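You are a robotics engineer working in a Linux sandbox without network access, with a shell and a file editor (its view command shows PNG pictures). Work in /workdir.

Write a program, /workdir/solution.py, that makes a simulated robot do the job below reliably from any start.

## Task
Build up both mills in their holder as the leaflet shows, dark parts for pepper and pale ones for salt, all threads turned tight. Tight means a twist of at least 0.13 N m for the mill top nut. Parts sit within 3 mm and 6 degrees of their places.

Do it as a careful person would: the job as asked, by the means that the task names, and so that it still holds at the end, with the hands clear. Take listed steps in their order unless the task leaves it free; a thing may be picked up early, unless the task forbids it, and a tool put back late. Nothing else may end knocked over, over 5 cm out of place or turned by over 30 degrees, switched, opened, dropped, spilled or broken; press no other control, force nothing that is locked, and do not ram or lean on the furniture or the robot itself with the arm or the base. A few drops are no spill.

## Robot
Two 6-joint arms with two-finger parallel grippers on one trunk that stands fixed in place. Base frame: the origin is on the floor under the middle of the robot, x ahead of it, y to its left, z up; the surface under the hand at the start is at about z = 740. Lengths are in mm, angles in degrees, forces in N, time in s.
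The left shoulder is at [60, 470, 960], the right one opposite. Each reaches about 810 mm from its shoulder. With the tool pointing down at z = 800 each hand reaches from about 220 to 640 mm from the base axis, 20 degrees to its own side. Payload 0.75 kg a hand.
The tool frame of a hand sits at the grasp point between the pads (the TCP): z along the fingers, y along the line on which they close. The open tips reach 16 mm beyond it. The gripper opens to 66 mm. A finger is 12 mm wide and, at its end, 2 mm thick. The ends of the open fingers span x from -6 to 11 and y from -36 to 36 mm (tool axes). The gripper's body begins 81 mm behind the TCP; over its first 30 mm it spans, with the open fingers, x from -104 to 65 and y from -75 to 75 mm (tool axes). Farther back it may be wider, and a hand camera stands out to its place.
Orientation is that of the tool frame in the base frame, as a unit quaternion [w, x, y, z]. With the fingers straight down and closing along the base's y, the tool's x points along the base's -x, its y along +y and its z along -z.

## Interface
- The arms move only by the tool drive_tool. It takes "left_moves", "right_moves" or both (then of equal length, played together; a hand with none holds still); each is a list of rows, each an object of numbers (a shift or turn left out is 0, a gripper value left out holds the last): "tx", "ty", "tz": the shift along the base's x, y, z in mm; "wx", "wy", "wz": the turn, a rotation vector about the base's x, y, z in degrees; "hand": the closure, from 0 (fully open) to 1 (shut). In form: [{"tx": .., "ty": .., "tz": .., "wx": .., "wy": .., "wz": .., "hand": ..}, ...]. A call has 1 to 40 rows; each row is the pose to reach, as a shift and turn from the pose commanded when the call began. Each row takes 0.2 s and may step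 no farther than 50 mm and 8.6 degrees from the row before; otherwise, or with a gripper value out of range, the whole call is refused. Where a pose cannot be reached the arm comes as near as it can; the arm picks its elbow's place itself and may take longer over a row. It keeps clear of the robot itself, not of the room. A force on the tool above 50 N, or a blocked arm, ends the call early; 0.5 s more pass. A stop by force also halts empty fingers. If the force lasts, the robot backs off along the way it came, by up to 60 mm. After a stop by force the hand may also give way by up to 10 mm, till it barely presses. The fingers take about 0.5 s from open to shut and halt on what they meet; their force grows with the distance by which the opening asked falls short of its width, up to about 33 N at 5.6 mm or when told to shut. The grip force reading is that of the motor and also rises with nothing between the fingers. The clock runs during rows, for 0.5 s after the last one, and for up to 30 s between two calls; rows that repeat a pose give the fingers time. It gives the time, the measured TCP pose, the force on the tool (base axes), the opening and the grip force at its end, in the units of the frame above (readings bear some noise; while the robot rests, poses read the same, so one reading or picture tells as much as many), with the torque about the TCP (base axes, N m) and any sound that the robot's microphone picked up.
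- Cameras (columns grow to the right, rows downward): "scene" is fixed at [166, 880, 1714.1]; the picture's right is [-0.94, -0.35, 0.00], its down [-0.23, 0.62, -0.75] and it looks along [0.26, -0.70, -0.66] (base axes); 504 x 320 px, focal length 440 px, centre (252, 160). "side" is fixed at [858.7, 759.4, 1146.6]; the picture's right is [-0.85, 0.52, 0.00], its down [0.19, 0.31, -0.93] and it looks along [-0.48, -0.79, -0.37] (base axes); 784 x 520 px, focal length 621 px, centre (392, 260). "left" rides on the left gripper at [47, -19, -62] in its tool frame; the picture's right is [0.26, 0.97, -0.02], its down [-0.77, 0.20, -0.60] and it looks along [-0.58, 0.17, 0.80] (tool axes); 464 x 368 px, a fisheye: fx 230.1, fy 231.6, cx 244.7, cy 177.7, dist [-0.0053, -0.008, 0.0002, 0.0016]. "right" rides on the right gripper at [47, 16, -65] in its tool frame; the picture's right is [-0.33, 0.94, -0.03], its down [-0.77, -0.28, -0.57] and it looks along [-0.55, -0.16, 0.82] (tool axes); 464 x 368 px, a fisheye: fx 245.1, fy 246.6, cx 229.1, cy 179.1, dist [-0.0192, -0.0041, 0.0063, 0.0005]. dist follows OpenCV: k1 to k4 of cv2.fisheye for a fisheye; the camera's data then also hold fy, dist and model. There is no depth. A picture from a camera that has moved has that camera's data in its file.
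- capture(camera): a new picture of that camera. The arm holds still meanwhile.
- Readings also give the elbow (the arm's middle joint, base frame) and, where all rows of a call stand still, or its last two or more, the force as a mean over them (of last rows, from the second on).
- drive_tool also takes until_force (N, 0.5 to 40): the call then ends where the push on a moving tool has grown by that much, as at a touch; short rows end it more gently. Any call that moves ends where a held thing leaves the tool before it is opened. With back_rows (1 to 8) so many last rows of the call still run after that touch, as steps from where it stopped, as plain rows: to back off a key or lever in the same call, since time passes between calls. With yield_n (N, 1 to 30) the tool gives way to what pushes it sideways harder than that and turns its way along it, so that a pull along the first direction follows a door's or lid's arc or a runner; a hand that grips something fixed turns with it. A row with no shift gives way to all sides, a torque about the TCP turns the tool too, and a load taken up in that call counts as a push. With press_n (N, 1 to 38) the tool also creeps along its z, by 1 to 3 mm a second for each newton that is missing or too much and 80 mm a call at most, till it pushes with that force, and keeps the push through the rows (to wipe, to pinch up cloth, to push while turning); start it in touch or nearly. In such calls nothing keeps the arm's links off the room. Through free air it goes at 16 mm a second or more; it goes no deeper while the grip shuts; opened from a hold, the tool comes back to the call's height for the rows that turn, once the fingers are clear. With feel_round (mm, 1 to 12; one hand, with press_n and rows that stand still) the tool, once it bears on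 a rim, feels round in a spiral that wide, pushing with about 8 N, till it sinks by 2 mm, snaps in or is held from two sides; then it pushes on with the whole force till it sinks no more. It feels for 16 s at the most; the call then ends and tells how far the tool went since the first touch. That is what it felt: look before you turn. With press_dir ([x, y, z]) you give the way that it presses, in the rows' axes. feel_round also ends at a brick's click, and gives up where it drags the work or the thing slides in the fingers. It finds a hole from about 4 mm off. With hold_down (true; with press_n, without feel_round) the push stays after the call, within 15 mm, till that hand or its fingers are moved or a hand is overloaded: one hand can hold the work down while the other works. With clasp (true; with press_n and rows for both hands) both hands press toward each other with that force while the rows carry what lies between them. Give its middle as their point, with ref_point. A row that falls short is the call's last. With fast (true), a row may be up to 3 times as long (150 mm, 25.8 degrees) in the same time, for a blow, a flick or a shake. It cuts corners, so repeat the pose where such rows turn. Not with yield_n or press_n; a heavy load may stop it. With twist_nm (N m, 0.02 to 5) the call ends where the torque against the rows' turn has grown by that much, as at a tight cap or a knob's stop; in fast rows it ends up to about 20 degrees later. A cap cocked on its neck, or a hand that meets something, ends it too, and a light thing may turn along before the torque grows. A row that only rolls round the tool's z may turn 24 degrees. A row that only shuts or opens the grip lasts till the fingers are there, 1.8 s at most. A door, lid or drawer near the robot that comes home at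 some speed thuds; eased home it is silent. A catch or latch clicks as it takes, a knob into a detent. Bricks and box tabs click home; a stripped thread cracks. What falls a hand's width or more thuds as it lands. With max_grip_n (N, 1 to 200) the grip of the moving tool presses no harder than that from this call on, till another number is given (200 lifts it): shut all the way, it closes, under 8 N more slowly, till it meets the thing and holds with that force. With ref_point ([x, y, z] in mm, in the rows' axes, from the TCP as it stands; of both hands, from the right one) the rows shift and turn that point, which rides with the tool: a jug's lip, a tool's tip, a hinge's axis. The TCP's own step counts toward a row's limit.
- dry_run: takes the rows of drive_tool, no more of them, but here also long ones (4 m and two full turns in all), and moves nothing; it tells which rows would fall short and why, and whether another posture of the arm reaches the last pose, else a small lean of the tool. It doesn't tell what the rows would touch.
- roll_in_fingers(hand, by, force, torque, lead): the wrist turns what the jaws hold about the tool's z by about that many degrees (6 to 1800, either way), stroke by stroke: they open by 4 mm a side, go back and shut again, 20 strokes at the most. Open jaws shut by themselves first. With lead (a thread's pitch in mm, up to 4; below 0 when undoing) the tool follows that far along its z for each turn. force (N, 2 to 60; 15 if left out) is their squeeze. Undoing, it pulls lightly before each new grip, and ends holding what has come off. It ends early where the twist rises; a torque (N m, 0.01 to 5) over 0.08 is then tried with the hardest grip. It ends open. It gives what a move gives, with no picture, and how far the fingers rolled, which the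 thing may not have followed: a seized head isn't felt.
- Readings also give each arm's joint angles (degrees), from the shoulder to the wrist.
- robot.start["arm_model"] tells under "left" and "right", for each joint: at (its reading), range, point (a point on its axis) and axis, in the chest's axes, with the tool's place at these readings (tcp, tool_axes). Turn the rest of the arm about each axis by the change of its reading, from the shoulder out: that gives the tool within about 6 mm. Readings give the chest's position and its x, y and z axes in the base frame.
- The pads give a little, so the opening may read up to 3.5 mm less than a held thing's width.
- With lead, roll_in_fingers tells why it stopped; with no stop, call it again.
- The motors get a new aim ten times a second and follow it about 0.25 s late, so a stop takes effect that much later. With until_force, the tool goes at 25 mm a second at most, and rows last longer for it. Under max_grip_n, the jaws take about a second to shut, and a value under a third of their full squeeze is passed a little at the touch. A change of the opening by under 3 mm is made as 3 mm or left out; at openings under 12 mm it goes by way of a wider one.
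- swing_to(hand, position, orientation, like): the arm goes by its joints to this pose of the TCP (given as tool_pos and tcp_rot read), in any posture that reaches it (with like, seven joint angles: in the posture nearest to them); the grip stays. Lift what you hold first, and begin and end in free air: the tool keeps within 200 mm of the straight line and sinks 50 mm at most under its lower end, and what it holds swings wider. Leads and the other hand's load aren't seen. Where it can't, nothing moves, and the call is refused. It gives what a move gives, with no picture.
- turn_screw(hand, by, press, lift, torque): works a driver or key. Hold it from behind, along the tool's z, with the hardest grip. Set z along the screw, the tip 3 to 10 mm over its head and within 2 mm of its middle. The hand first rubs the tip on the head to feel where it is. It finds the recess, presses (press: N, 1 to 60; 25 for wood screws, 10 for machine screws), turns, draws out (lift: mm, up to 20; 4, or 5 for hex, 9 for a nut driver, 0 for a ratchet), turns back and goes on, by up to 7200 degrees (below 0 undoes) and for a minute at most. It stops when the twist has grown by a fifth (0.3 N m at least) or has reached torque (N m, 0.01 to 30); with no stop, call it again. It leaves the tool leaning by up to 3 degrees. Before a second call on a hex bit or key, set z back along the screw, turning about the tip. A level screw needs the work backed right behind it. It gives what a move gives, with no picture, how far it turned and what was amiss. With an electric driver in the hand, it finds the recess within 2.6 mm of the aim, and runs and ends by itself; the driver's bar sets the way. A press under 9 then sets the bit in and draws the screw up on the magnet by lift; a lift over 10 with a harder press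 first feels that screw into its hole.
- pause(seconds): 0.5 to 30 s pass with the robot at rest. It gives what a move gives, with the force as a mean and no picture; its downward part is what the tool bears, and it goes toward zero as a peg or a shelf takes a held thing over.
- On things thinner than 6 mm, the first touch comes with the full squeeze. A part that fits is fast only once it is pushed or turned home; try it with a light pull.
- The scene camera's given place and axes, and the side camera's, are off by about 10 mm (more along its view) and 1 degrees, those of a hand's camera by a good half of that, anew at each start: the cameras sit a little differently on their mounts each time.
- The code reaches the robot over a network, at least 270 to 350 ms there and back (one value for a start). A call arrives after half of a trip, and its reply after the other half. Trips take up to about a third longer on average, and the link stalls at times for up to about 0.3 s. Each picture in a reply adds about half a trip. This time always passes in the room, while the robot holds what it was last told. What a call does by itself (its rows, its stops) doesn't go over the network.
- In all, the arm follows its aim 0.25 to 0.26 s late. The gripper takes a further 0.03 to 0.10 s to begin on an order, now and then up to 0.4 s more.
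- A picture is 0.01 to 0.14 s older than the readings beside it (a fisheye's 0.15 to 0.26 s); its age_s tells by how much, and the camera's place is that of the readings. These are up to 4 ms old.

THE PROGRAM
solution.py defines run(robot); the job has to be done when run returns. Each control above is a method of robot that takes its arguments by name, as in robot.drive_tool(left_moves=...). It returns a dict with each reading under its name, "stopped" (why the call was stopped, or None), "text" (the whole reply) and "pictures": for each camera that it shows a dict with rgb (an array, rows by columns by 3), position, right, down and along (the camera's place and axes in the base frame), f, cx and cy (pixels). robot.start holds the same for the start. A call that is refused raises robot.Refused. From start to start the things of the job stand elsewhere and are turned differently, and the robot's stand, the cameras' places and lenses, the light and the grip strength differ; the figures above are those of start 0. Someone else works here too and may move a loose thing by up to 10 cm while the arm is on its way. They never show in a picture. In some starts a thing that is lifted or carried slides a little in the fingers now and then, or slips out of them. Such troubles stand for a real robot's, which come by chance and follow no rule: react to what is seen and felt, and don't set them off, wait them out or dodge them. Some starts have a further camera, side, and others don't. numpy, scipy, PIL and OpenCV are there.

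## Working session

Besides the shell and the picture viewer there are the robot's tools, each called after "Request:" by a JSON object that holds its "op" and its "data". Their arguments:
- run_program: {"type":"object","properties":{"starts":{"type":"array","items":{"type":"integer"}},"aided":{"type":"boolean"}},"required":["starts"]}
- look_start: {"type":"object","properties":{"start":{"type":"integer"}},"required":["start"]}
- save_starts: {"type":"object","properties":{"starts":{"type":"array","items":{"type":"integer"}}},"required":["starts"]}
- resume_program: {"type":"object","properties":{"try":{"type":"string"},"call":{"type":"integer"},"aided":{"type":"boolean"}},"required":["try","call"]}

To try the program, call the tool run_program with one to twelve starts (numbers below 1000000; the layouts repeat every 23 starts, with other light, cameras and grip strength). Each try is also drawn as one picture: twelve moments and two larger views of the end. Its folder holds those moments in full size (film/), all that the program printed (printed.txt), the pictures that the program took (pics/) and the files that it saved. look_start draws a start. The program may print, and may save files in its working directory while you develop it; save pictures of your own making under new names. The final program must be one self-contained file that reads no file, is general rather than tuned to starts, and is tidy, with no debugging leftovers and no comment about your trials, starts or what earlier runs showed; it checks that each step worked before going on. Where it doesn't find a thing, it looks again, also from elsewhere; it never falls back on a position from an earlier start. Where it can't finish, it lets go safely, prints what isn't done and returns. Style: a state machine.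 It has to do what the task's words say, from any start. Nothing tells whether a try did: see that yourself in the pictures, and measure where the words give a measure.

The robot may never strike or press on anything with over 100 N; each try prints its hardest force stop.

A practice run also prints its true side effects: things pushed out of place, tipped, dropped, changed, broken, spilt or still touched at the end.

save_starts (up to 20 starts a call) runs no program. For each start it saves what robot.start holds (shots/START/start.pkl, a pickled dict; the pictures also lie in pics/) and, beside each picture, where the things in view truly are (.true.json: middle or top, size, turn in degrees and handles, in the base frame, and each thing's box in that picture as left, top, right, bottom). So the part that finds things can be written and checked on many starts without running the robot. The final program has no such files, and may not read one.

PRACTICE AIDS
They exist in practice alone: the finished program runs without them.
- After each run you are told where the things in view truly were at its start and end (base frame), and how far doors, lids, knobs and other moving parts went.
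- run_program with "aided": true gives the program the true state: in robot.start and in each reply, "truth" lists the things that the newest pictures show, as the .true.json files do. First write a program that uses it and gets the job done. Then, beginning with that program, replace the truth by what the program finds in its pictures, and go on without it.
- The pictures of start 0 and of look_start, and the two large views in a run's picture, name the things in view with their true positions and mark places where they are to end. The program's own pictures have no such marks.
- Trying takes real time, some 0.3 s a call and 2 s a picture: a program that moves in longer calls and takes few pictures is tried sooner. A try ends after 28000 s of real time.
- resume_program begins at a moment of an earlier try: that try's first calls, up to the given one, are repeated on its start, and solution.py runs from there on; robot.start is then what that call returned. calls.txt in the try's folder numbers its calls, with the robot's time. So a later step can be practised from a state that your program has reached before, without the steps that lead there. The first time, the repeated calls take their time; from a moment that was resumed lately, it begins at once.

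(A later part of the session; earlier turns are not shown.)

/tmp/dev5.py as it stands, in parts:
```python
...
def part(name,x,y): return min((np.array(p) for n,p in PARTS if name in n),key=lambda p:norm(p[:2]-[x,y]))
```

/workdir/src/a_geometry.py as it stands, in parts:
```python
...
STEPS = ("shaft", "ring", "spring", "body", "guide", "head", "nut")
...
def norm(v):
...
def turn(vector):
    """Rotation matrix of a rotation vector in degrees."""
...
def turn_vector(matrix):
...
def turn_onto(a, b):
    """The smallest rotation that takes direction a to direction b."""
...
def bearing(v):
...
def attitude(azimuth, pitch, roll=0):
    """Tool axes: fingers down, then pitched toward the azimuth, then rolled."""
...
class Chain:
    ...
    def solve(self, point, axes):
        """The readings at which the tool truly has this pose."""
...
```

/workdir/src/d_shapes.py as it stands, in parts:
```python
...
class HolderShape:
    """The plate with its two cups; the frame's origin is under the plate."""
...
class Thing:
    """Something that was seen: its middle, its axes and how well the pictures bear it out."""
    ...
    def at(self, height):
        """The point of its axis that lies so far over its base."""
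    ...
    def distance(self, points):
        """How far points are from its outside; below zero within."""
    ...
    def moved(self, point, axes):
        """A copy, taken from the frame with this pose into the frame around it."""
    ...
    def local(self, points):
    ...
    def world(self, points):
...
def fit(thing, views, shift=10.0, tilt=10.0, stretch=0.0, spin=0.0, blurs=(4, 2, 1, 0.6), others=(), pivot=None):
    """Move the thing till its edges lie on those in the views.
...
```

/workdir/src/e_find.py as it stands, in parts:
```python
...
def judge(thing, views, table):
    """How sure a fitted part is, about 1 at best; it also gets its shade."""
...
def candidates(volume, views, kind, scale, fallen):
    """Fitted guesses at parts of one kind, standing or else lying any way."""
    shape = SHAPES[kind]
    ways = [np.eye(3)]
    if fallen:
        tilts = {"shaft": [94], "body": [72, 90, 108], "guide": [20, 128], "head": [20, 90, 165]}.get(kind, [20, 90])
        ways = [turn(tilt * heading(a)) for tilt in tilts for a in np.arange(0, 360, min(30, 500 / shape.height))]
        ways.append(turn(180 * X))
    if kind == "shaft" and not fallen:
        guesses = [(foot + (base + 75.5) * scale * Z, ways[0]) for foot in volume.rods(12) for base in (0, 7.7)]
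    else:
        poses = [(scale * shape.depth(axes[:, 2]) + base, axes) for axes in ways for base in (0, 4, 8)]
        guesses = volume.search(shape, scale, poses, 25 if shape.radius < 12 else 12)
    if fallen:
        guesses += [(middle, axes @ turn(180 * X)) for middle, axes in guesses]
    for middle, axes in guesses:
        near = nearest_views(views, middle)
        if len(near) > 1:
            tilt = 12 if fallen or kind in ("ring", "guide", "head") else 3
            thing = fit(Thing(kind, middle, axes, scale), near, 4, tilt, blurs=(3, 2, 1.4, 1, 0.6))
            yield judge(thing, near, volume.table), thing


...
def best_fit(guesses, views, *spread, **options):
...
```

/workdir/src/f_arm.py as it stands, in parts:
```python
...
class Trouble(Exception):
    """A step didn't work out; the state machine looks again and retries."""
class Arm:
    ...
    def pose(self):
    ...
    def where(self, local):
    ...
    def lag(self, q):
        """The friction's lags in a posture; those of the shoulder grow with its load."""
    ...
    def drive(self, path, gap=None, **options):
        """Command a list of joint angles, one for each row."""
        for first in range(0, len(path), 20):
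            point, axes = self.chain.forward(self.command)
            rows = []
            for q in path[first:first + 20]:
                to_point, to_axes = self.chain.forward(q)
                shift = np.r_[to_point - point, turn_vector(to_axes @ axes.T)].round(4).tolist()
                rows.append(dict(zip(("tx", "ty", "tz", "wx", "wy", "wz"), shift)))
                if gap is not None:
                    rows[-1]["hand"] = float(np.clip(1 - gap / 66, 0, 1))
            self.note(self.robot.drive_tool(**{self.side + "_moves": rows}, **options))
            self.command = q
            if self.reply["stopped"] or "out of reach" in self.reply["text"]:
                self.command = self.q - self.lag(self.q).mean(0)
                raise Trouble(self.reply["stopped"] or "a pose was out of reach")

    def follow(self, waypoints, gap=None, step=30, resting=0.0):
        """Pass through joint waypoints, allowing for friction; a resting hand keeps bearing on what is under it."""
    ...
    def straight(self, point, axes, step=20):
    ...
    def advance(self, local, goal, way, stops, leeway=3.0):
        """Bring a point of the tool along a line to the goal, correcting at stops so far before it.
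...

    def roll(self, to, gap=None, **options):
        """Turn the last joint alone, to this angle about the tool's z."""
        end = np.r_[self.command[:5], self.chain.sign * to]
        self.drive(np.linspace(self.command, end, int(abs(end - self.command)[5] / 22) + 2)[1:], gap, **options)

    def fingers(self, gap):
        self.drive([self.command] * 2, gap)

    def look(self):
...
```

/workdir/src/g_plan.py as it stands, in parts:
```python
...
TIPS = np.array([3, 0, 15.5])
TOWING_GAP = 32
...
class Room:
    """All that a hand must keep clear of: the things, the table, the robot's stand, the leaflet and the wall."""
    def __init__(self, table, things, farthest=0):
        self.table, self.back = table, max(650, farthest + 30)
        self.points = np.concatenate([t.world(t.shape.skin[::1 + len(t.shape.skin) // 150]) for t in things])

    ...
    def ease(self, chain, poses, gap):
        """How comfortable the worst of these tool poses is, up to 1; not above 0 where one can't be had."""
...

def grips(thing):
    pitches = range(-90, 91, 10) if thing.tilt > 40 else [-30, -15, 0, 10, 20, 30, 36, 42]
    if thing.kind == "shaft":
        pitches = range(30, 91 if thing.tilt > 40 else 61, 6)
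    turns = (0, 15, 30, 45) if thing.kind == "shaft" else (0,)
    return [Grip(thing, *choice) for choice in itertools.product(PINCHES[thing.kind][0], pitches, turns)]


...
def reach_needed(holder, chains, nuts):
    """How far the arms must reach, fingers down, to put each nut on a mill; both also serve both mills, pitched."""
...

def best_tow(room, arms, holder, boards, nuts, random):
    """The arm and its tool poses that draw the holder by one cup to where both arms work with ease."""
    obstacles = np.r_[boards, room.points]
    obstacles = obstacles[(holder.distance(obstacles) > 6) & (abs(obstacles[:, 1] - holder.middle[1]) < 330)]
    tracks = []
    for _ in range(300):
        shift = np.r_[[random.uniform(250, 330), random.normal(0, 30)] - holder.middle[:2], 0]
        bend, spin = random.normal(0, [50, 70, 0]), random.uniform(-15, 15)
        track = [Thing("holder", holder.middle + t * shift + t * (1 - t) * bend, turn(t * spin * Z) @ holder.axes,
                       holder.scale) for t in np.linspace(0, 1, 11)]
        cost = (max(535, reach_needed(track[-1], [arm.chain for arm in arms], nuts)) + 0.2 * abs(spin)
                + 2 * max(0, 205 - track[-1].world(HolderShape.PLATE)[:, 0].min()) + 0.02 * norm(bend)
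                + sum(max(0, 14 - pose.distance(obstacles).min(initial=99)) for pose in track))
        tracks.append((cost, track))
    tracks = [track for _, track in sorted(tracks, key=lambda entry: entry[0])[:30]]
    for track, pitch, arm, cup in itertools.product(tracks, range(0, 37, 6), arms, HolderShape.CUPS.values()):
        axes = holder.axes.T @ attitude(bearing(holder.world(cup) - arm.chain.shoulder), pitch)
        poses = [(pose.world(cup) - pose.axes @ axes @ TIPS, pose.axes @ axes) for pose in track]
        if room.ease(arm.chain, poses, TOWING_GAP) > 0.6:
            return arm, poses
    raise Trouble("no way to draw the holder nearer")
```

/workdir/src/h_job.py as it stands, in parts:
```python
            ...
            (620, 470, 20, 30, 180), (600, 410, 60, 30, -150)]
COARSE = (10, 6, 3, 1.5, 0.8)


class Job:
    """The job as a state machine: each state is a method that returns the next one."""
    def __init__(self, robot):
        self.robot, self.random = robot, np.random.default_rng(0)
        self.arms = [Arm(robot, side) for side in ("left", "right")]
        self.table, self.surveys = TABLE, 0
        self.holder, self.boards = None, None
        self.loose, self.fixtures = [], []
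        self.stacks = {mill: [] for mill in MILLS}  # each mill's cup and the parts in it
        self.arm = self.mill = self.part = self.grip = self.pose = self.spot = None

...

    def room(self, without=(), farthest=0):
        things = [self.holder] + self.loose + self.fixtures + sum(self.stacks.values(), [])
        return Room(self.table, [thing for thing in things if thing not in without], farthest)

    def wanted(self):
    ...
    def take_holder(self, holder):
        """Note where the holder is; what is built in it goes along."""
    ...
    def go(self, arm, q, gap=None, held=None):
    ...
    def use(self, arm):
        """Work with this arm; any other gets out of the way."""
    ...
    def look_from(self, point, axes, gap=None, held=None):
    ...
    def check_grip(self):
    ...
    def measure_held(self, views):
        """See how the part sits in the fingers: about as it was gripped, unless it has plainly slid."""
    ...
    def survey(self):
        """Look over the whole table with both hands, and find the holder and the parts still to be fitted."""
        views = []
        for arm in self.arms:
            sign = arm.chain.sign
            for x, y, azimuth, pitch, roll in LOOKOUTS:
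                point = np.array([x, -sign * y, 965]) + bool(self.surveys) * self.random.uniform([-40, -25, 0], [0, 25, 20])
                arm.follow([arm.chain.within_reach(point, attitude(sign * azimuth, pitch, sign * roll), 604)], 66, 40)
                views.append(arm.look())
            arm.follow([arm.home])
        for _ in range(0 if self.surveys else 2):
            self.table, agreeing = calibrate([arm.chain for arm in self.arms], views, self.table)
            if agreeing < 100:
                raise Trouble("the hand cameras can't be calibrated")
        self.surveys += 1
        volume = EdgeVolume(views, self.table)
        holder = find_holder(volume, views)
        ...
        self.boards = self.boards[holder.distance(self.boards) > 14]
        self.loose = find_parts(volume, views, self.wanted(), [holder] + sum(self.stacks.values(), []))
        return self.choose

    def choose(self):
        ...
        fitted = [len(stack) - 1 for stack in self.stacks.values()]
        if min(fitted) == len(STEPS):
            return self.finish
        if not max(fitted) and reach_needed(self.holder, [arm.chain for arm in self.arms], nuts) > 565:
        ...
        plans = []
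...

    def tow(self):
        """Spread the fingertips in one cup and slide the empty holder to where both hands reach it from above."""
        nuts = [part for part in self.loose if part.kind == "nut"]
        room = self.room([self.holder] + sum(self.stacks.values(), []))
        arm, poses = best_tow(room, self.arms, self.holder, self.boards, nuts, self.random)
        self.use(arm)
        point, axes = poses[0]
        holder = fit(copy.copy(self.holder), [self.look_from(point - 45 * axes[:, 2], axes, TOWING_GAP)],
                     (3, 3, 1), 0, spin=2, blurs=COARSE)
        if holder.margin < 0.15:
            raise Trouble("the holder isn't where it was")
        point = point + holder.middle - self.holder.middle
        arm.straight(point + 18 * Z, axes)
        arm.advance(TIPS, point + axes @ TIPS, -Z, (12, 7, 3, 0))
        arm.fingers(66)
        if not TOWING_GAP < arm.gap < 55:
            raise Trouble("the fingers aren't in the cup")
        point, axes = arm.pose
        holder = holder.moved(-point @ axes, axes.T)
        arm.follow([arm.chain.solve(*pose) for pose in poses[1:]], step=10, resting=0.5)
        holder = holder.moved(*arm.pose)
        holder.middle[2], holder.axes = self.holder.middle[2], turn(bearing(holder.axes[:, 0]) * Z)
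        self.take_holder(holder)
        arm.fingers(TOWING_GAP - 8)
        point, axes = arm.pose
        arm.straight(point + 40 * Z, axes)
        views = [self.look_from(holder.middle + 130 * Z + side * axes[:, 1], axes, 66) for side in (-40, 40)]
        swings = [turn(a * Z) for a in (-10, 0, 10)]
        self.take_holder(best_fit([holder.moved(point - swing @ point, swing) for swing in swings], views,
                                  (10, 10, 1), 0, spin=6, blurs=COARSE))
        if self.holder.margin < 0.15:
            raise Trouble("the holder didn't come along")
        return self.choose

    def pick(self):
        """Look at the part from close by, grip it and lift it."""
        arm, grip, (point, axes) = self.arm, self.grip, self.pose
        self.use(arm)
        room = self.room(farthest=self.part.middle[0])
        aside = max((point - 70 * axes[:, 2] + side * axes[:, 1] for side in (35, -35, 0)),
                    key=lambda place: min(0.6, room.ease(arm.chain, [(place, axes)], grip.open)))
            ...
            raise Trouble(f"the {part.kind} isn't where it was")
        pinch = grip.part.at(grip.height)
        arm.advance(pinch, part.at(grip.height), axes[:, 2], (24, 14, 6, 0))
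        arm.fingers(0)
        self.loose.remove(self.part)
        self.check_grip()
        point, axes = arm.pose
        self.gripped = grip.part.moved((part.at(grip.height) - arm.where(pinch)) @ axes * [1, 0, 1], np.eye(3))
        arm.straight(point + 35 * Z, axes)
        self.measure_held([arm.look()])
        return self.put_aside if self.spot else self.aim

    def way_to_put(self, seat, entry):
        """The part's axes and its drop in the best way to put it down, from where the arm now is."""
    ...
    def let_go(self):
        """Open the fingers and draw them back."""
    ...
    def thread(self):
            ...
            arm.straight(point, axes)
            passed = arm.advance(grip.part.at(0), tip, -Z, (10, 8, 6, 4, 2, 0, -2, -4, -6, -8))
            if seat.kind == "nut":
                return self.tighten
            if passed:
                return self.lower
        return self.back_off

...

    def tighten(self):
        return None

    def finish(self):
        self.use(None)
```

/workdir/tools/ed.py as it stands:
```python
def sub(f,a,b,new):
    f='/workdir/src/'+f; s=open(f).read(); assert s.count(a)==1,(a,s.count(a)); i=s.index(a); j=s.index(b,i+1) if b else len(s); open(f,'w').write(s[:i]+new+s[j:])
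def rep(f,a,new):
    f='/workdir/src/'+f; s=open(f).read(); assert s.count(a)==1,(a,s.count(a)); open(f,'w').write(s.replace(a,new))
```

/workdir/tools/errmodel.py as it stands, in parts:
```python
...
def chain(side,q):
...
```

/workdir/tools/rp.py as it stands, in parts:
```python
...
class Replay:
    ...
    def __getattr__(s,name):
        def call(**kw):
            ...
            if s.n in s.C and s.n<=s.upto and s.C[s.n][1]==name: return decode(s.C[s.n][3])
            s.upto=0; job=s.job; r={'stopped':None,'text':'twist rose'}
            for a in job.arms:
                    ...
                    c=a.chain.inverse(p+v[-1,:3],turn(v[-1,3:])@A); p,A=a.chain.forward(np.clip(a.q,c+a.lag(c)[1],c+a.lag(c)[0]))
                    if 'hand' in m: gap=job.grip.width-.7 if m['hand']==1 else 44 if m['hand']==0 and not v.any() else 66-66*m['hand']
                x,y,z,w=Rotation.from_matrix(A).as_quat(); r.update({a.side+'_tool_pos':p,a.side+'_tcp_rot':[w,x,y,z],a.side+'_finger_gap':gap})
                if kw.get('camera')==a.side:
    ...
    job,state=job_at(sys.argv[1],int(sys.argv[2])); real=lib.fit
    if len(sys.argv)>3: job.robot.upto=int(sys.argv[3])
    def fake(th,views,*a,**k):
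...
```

```bash
cd /workdir/tools; python3 - <<'E'
from ed import *
rep('f_arm.py','''            self.command = q
            if self.reply["stopped"] or "out of reach" in self.reply["text"]:
                self.command = self.q - self.lag(self.q).mean(0)
                raise Trouble(self.reply["stopped"] or "a pose was out of reach")
''','''            stopped = self.reply["stopped"]
            self.command = self.q if stopped else q
            if stopped and "torque grew" in stopped:
                return False
            if stopped or "out of reach" in self.reply["text"]:
                raise Trouble(stopped or "a pose was out of reach")
        return True
''')
rep('f_arm.py','"""Command a list of joint angles, one for each row."""','"""Command a list of joint angles, one for each row; False where a twist that was asked for ends it."""')
sub('f_arm.py','    def roll(','    def fingers(','''    def roll(self, by, **options):
        """Turn the last joint alone, about the tool's z, by so much or as far as it goes."""
        end = np.r_[self.command[:5], np.clip(self.command[5] + self.chain.sign * by, -168, 168)]
        return self.drive(np.linspace(self.command, end, int(abs(end - self.command)[5] / 22) + 2)[1:], **options)

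    @property
    def twist(self):
        return self.reply[self.side + "_moment"][2]

''')
rep('e_find.py','''            yield judge(thing, near, volume.table), thing''','''            if thing.tilt < min(20, 140 / shape.radius):
                thing = fit(Thing(kind, thing.middle, np.eye(3), scale), near, 2, 0, blurs=(1, 0.6))
            yield judge(thing, near, volume.table), thing''')
rep('g_plan.py','''def grips(thing):
''','''def grips(thing):
''')
sub('g_plan.py','def best_tow(',None,'''def tow_tracks(room, arms, holder, boards, nuts, random):
    """Series of poses that take the holder clear of all else to where both arms work with ease, the best first."""
    obstacles = np.r_[boards, room.points]
    obstacles = obstacles[(holder.distance(obstacles) > 6) & (abs(obstacles[:, 1] - holder.middle[1]) < 330)]
    tracks = []
    for _ in range(300):
        shift = np.r_[[random.uniform(250, 330), random.normal(0, 30)] - holder.middle[:2], 0]
        bend, spin = random.normal(0, [50, 70, 0]), random.uniform(-15, 15)
        track = slide(holder, shift, spin, bend)
        cost = (max(535, reach_needed(track[-1], [arm.chain for arm in arms], nuts)) + 0.2 * abs(spin)
                + 2 * max(0, 205 - track[-1].world(HolderShape.PLATE)[:, 0].min()) + 0.02 * norm(bend)
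                + sum(max(0, 14 - pose.distance(obstacles).min(initial=99)) for pose in track))
        tracks.append((cost, track))
    return [track for _, track in sorted(tracks, key=lambda entry: entry[0])[:30]]


def slide(holder, shift, spin, bend=0):
    return [Thing("holder", holder.middle + t * shift + t * (1 - t) * bend, turn(t * spin * Z) @ holder.axes, holder.scale)
            for t in np.linspace(0, 1, 11)]


def riding(track, point, axes):
    """The poses of a tool that starts with this one and goes along with the holder."""
    return [(pose.world(track[0].local(point)), pose.axes @ track[0].axes.T @ axes) for pose in track]


def hold_by_cup(room, arms, tracks):
    """An arm and its tool poses for one of the tracks, with the fingertips in an empty cup."""
    for track, pitch, arm, cup in itertools.product(tracks, range(0, 37, 6), arms, HolderShape.CUPS.values()):
        axes = attitude(bearing(track[0].world(cup) - arm.chain.shoulder), pitch)
        poses = riding(track, track[0].world(cup) - axes @ TIPS, axes)
        if room.ease(arm.chain, poses, TOWING_GAP) > 0.6:
            return arm, poses
    raise Trouble("no way to draw the holder nearer")


def hold_by_mill(room, mills, arms, track, pinch):
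    """An arm and its tool poses for as much of the track as can be had, with the fingers round a mill's foot."""
    ways = []
    for arm, azimuth, pitch in itertools.product(arms, range(-150, 151, 10), (58, 64)):
        axes = attitude(azimuth, pitch)
        poses = riding(track, pinch - 12 * axes[:, 2], axes)
        if mills.ease(arm.chain, [poses[0], (pinch - 60 * axes[:, 2], axes)], 66) > 0.3:
            eases = list(itertools.takewhile(lambda ease: ease > 0.4, (room.ease(arm.chain, [pose], 66) for pose in poses)))
            ways.append((sum(eases), arm, poses[:len(eases)]))
    score, *way = max(ways, key=lambda way: way[0], default=[0])
    if score < 1.2:
        raise Trouble("no way to slide the holder back")
    return way
''')
sub('h_job.py','    def tow(','    def pick(','''    def tow(self):
        """Spread the fingertips in one cup and slide the empty holder to where both hands reach it from above."""
        nuts = [part for part in self.loose if part.kind == "nut"]
        room = self.room(self.built())
        arm, poses = hold_by_cup(room, self.arms, tow_tracks(room, self.arms, self.holder, self.boards, nuts, self.random))
        self.use(arm)
        point, axes = poses[0]
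        point = point + self.measure_holder([self.look_from(point - 45 * axes[:, 2], axes, TOWING_GAP)])
        self.origin = self.origin or self.holder
        arm.straight(point + 18 * Z, axes)
        arm.advance(TIPS, point + axes @ TIPS, -Z, (12, 7, 3, 0))
        arm.fingers(66)
        if not TOWING_GAP < arm.gap < 55:
            raise Trouble("the fingers aren't in the cup")
        self.drag(poses, 0.5, TOWING_GAP - 8)
        point, axes = arm.pose
        arm.straight(point + 40 * Z, axes)
        self.measure_holder([self.look_from(self.holder.middle + 130 * Z + side * axes[:, 1], axes, 66)
                             for side in (-40, 40)], point)
        return self.choose

    def put_back(self):
        """Slide the holder toward its old place, by the foot of the mill that has the farther to go."""
        shift = (self.origin.middle - self.holder.middle) * [1, 1, 0]
        spin = turn_vector(self.origin.axes @ self.holder.axes.T)[2]
        if norm(shift) < 35 and abs(spin) < 22:
            return self.finish
        pinch = max(HolderShape.CUPS.values(), key=lambda cup: norm(self.origin.world(cup) - self.holder.world(cup))) + 32 * Z
        arm, poses = hold_by_mill(self.room(self.built()), self.room(), self.arms, slide(self.holder, shift, spin),
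                                  self.holder.world(pinch))
        self.use(arm)
        point, axes = poses[0]
        self.measure_holder([self.look_from(point - 50 * axes[:, 2], axes, 66)])
        arm.advance(12 * Z, self.holder.world(pinch), axes[:, 2], (36, 24, 14, 6, 0), 6)
        arm.fingers(0)
        if arm.gap < 42:
            raise Trouble("the mill isn't in the fingers")
        self.drag([(point - 2 * Z, axes) for point, axes in poses], 1, 66)
        point, axes = arm.pose
        arm.straight(point - 50 * axes[:, 2], axes, 12)
        self.measure_holder([arm.look(), self.look_from(point - 80 * axes[:, 2] + 30 * Z, axes)], point + 12 * axes[:, 2])
        return self.put_back

    def drag(self, poses, resting, gap):
        """Take the gripped holder through these tool poses, then set the fingers to this gap."""
        point, axes = self.arm.pose
        holder = self.holder.moved(-point @ axes, axes.T)
        self.arm.follow([self.arm.chain.solve(*pose) for pose in poses[1:]], step=10, resting=resting)
        holder = holder.moved(*self.arm.pose)
        holder.middle[2], holder.axes = self.holder.middle[2], turn(bearing(holder.axes[:, 0]) * Z)
        self.take_holder(holder)
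        self.arm.fingers(gap)

    def measure_holder(self, views, pivot=None):
        """See where the holder is, which may have swung about a pivot; returns how far off it was."""
        old, parts = self.holder, [thing for thing in self.built() if thing.kind in STEPS]
        guesses = [old] if pivot is None else [old.moved(pivot - turn(a * Z) @ pivot, turn(a * Z)) for a in range(-60, 61, 10)]
        holder = best_fit(guesses, views, (6, 6, 1), 0, spin=4, blurs=COARSE, others=parts)
        if holder.margin < 0.15:
            raise Trouble("the holder isn't where it should be")
        self.take_holder(holder)
        return holder.middle - old.middle

''')
rep('h_job.py','''    def room(self, without=(), farthest=0):
        things = [self.holder] + self.loose + self.fixtures + sum(self.stacks.values(), [])
        return Room(self.table, [thing for thing in things if thing not in without], farthest)
''','''    def built(self):
        return [self.holder] + sum(self.stacks.values(), [])

    def room(self, without=(), farthest=0):
        things = self.built() + self.loose + self.fixtures
        return Room(self.table, [thing for thing in things if thing not in without], farthest)
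''')
rep('g_plan.py','''self.points = np.concatenate([t.world(t.shape.skin[::1 + len(t.shape.skin) // 150]) for t in things])''','''skins = [thing.world(thing.shape.skin[::1 + len(thing.shape.skin) // 150]) for thing in things]
        self.points = np.concatenate(skins + [np.zeros((1, 3))])''')
rep('h_job.py','self.holder, self.boards = None, None','self.holder = self.origin = self.boards = None')
rep('h_job.py','self.wanted(), [holder] + sum(self.stacks.values(), []))','self.wanted(), self.built())')
rep('h_job.py','''        if min(fitted) == len(STEPS):
            return self.finish''','''        if min(fitted) == len(STEPS):
            return self.put_back if self.origin else self.finish''')
sub('h_job.py','        pinch = grip.part.at(grip.height)\n','        return self.put_aside if','''        pinch = grip.part.at(grip.height)
        arm.advance(pinch, part.at(grip.height), axes[:, 2], (24, 14, 7, 3, 0), 5)
        arm.fingers(0)
        self.loose.remove(self.part)
        self.check_grip()
        lean = arm.pose[1].T @ axes @ grip.part.axis * [1, 0, 1]
        point, axes = arm.pose
        swing = turn_onto(grip.part.axis, lean)
        self.gripped = grip.part.moved((part.at(grip.height) - point) @ axes * [1, 0, 1] - swing @ pinch, swing)
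        arm.straight(point + 35 * Z, axes)
        self.measure_held([arm.look()])
''')
rep('h_job.py','''            passed = arm.advance(grip.part.at(0), tip, -Z, (10, 8, 6, 4, 2, 0, -2, -4, -6, -8))
            if seat.kind == "nut":
                return self.tighten
            if passed:
                return self.lower
''','''            depth = 6 if seat.kind == "nut" else 8
            arm.advance(grip.part.at(0), tip, -Z, range(10, -depth - 1, -2))
            if (tip - arm.where(grip.part.at(0)))[2] > depth - 3.7:
                self.strokes = 0
                return self.screw if seat.kind == "nut" else self.lower
''')
sub('h_job.py','    def tighten(','    def finish(','''    def screw(self):
        """Turn the nut as far as the wrist goes, or till it meets the head."""
        self.strokes += 1
        return self.regrip if self.arm.roll(360, twist_nm=0.17) else self.tighten

    def regrip(self):
        """Open the fingers, turn them back, and take the nut again where it has got to."""
        arm, grip = self.arm, self.grip
        seat, _ = self.seat(self.mill)
        arm.fingers(grip.width + 12)
        arm.roll(-360)
        height = seat.at(grip.height)[2] + max(0, THREAD - LEAD * self.strokes)
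        arm.advance(12 * Z, np.r_[self.tip[:2], height], -Z, (0, 0))
        arm.fingers(0)
        self.check_grip()
        return self.screw

    def tighten(self):
        """Turn on by small steps till the wrist reads the twist that is wanted."""
        arm = self.arm
        for _ in range(30):
            arm.roll(0.7 if arm.twist > 0.1 else 1.4)
            if arm.twist > TIGHT:
                print(f"{self.mill} nut: tight at {arm.twist:.2f} N m")
                arm.roll(-1.5)
                self.let_go()
                return self.check
        return self.regrip

''')
rep('h_job.py','COARSE = (10, 6, 3, 1.5, 0.8)\n','''COARSE = (10, 6, 3, 1.5, 0.8)
THREAD, LEAD = 5.0, 0.85  # how far the nut runs down in all, and in one stroke
TIGHT = 0.26  # the twist that the task asks for, plus the wrist's friction and a margin
''')
E
python3 mk.py -r 025_start5 645 -s 'count>45' -p '
for t in job.loose: t.axes=np.eye(3)
job.origin=Thing("holder",[506.4,-61.4,730.5],turn(-82*Z),job.holder.scale)
'; sed -i "s/r.update({a.side+'_tool_pos':p,/r.update({a.side+'_moment':[0,0,.3],a.side+'_tool_pos':p,/; s/r={'stopped':None,'text':'twist rose'}/r={'stopped':'torque grew' if 'twist_nm' in kw and job.strokes>1 else None,'text':''}/; s/gap=job.grip.width-.7 if m\['hand'\]==1 else/gap=(job.grip.width-.7 if job.wanted() else 47) if m['hand']==1 else/" rp.py
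sed -i "s/    if len(sys.argv)>3: job.robot.upto=int(sys.argv\[3\])/    if len(sys.argv)>3: job.robot.upto=int(sys.argv[3])\n    if len(sys.argv)>4: exec(sys.argv[4])/" rp.py
timeout 500 python3 rp.py 025_start5 645 645 'job.origin=Thing("holder",[506.4,-61.4,730.5],turn(-82*Z),job.holder.scale); lib.best_fit=lambda g,v,*a,**k: lib.fit(copy.copy(g[len(g)//2]),v,*a,**k)' 2>&1 | tail -8 | cut -c1-900; rm -f dev.txt
```

```text
resume (645, 'choose')
salt nut: tight at 0.30 N m
pepper nut: tight at 0.30 N m
choose pick aim thread screw regrip screw tighten check choose pick aim thread screw regrip screw tighten check choose put_back put_back finish 755
```

```bash
cd /workdir && ls && ls src tools && wc -l src/*.py solution.py && ls runs 2>/dev/null | tail -10
```

```text
data
pics
runs
shots
solution.py
src
start0
tools
view
src:
a_geometry.py
b_view.py
c_calibrate.py
d_shapes.py
e_find.py
f_arm.py
g_plan.py
h_job.py
i_run.py

tools:
build.sh
cal2.py
cal3.py
common.py
design.py
dev.py
devstate.py
ed.py
err2.py
errmodel.py
exp_base.py
exp_run.py
fake.py
geo.py
klt.py
lib.py
log.sh
mk.py
mont.py
pl2.py
plot.py
prep.py
prof.py
prof2.py
py
rp.py
sfm.py
t_adv.py
t_find.py
t_plan.py
tags.py
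   128 src/a_geometry.py
   108 src/b_view.py
    75 src/c_calibrate.py
   247 src/d_shapes.py
   154 src/e_find.py
   148 src/f_arm.py
   199 src/g_plan.py
   409 src/h_job.py
     7 src/i_run.py
  1557 solution.py
  3032 total
019_start5
020_start5
021_start5
022_start5
023_start5
024_start5
025_start5
026_start5
027_start5
028_start5
```

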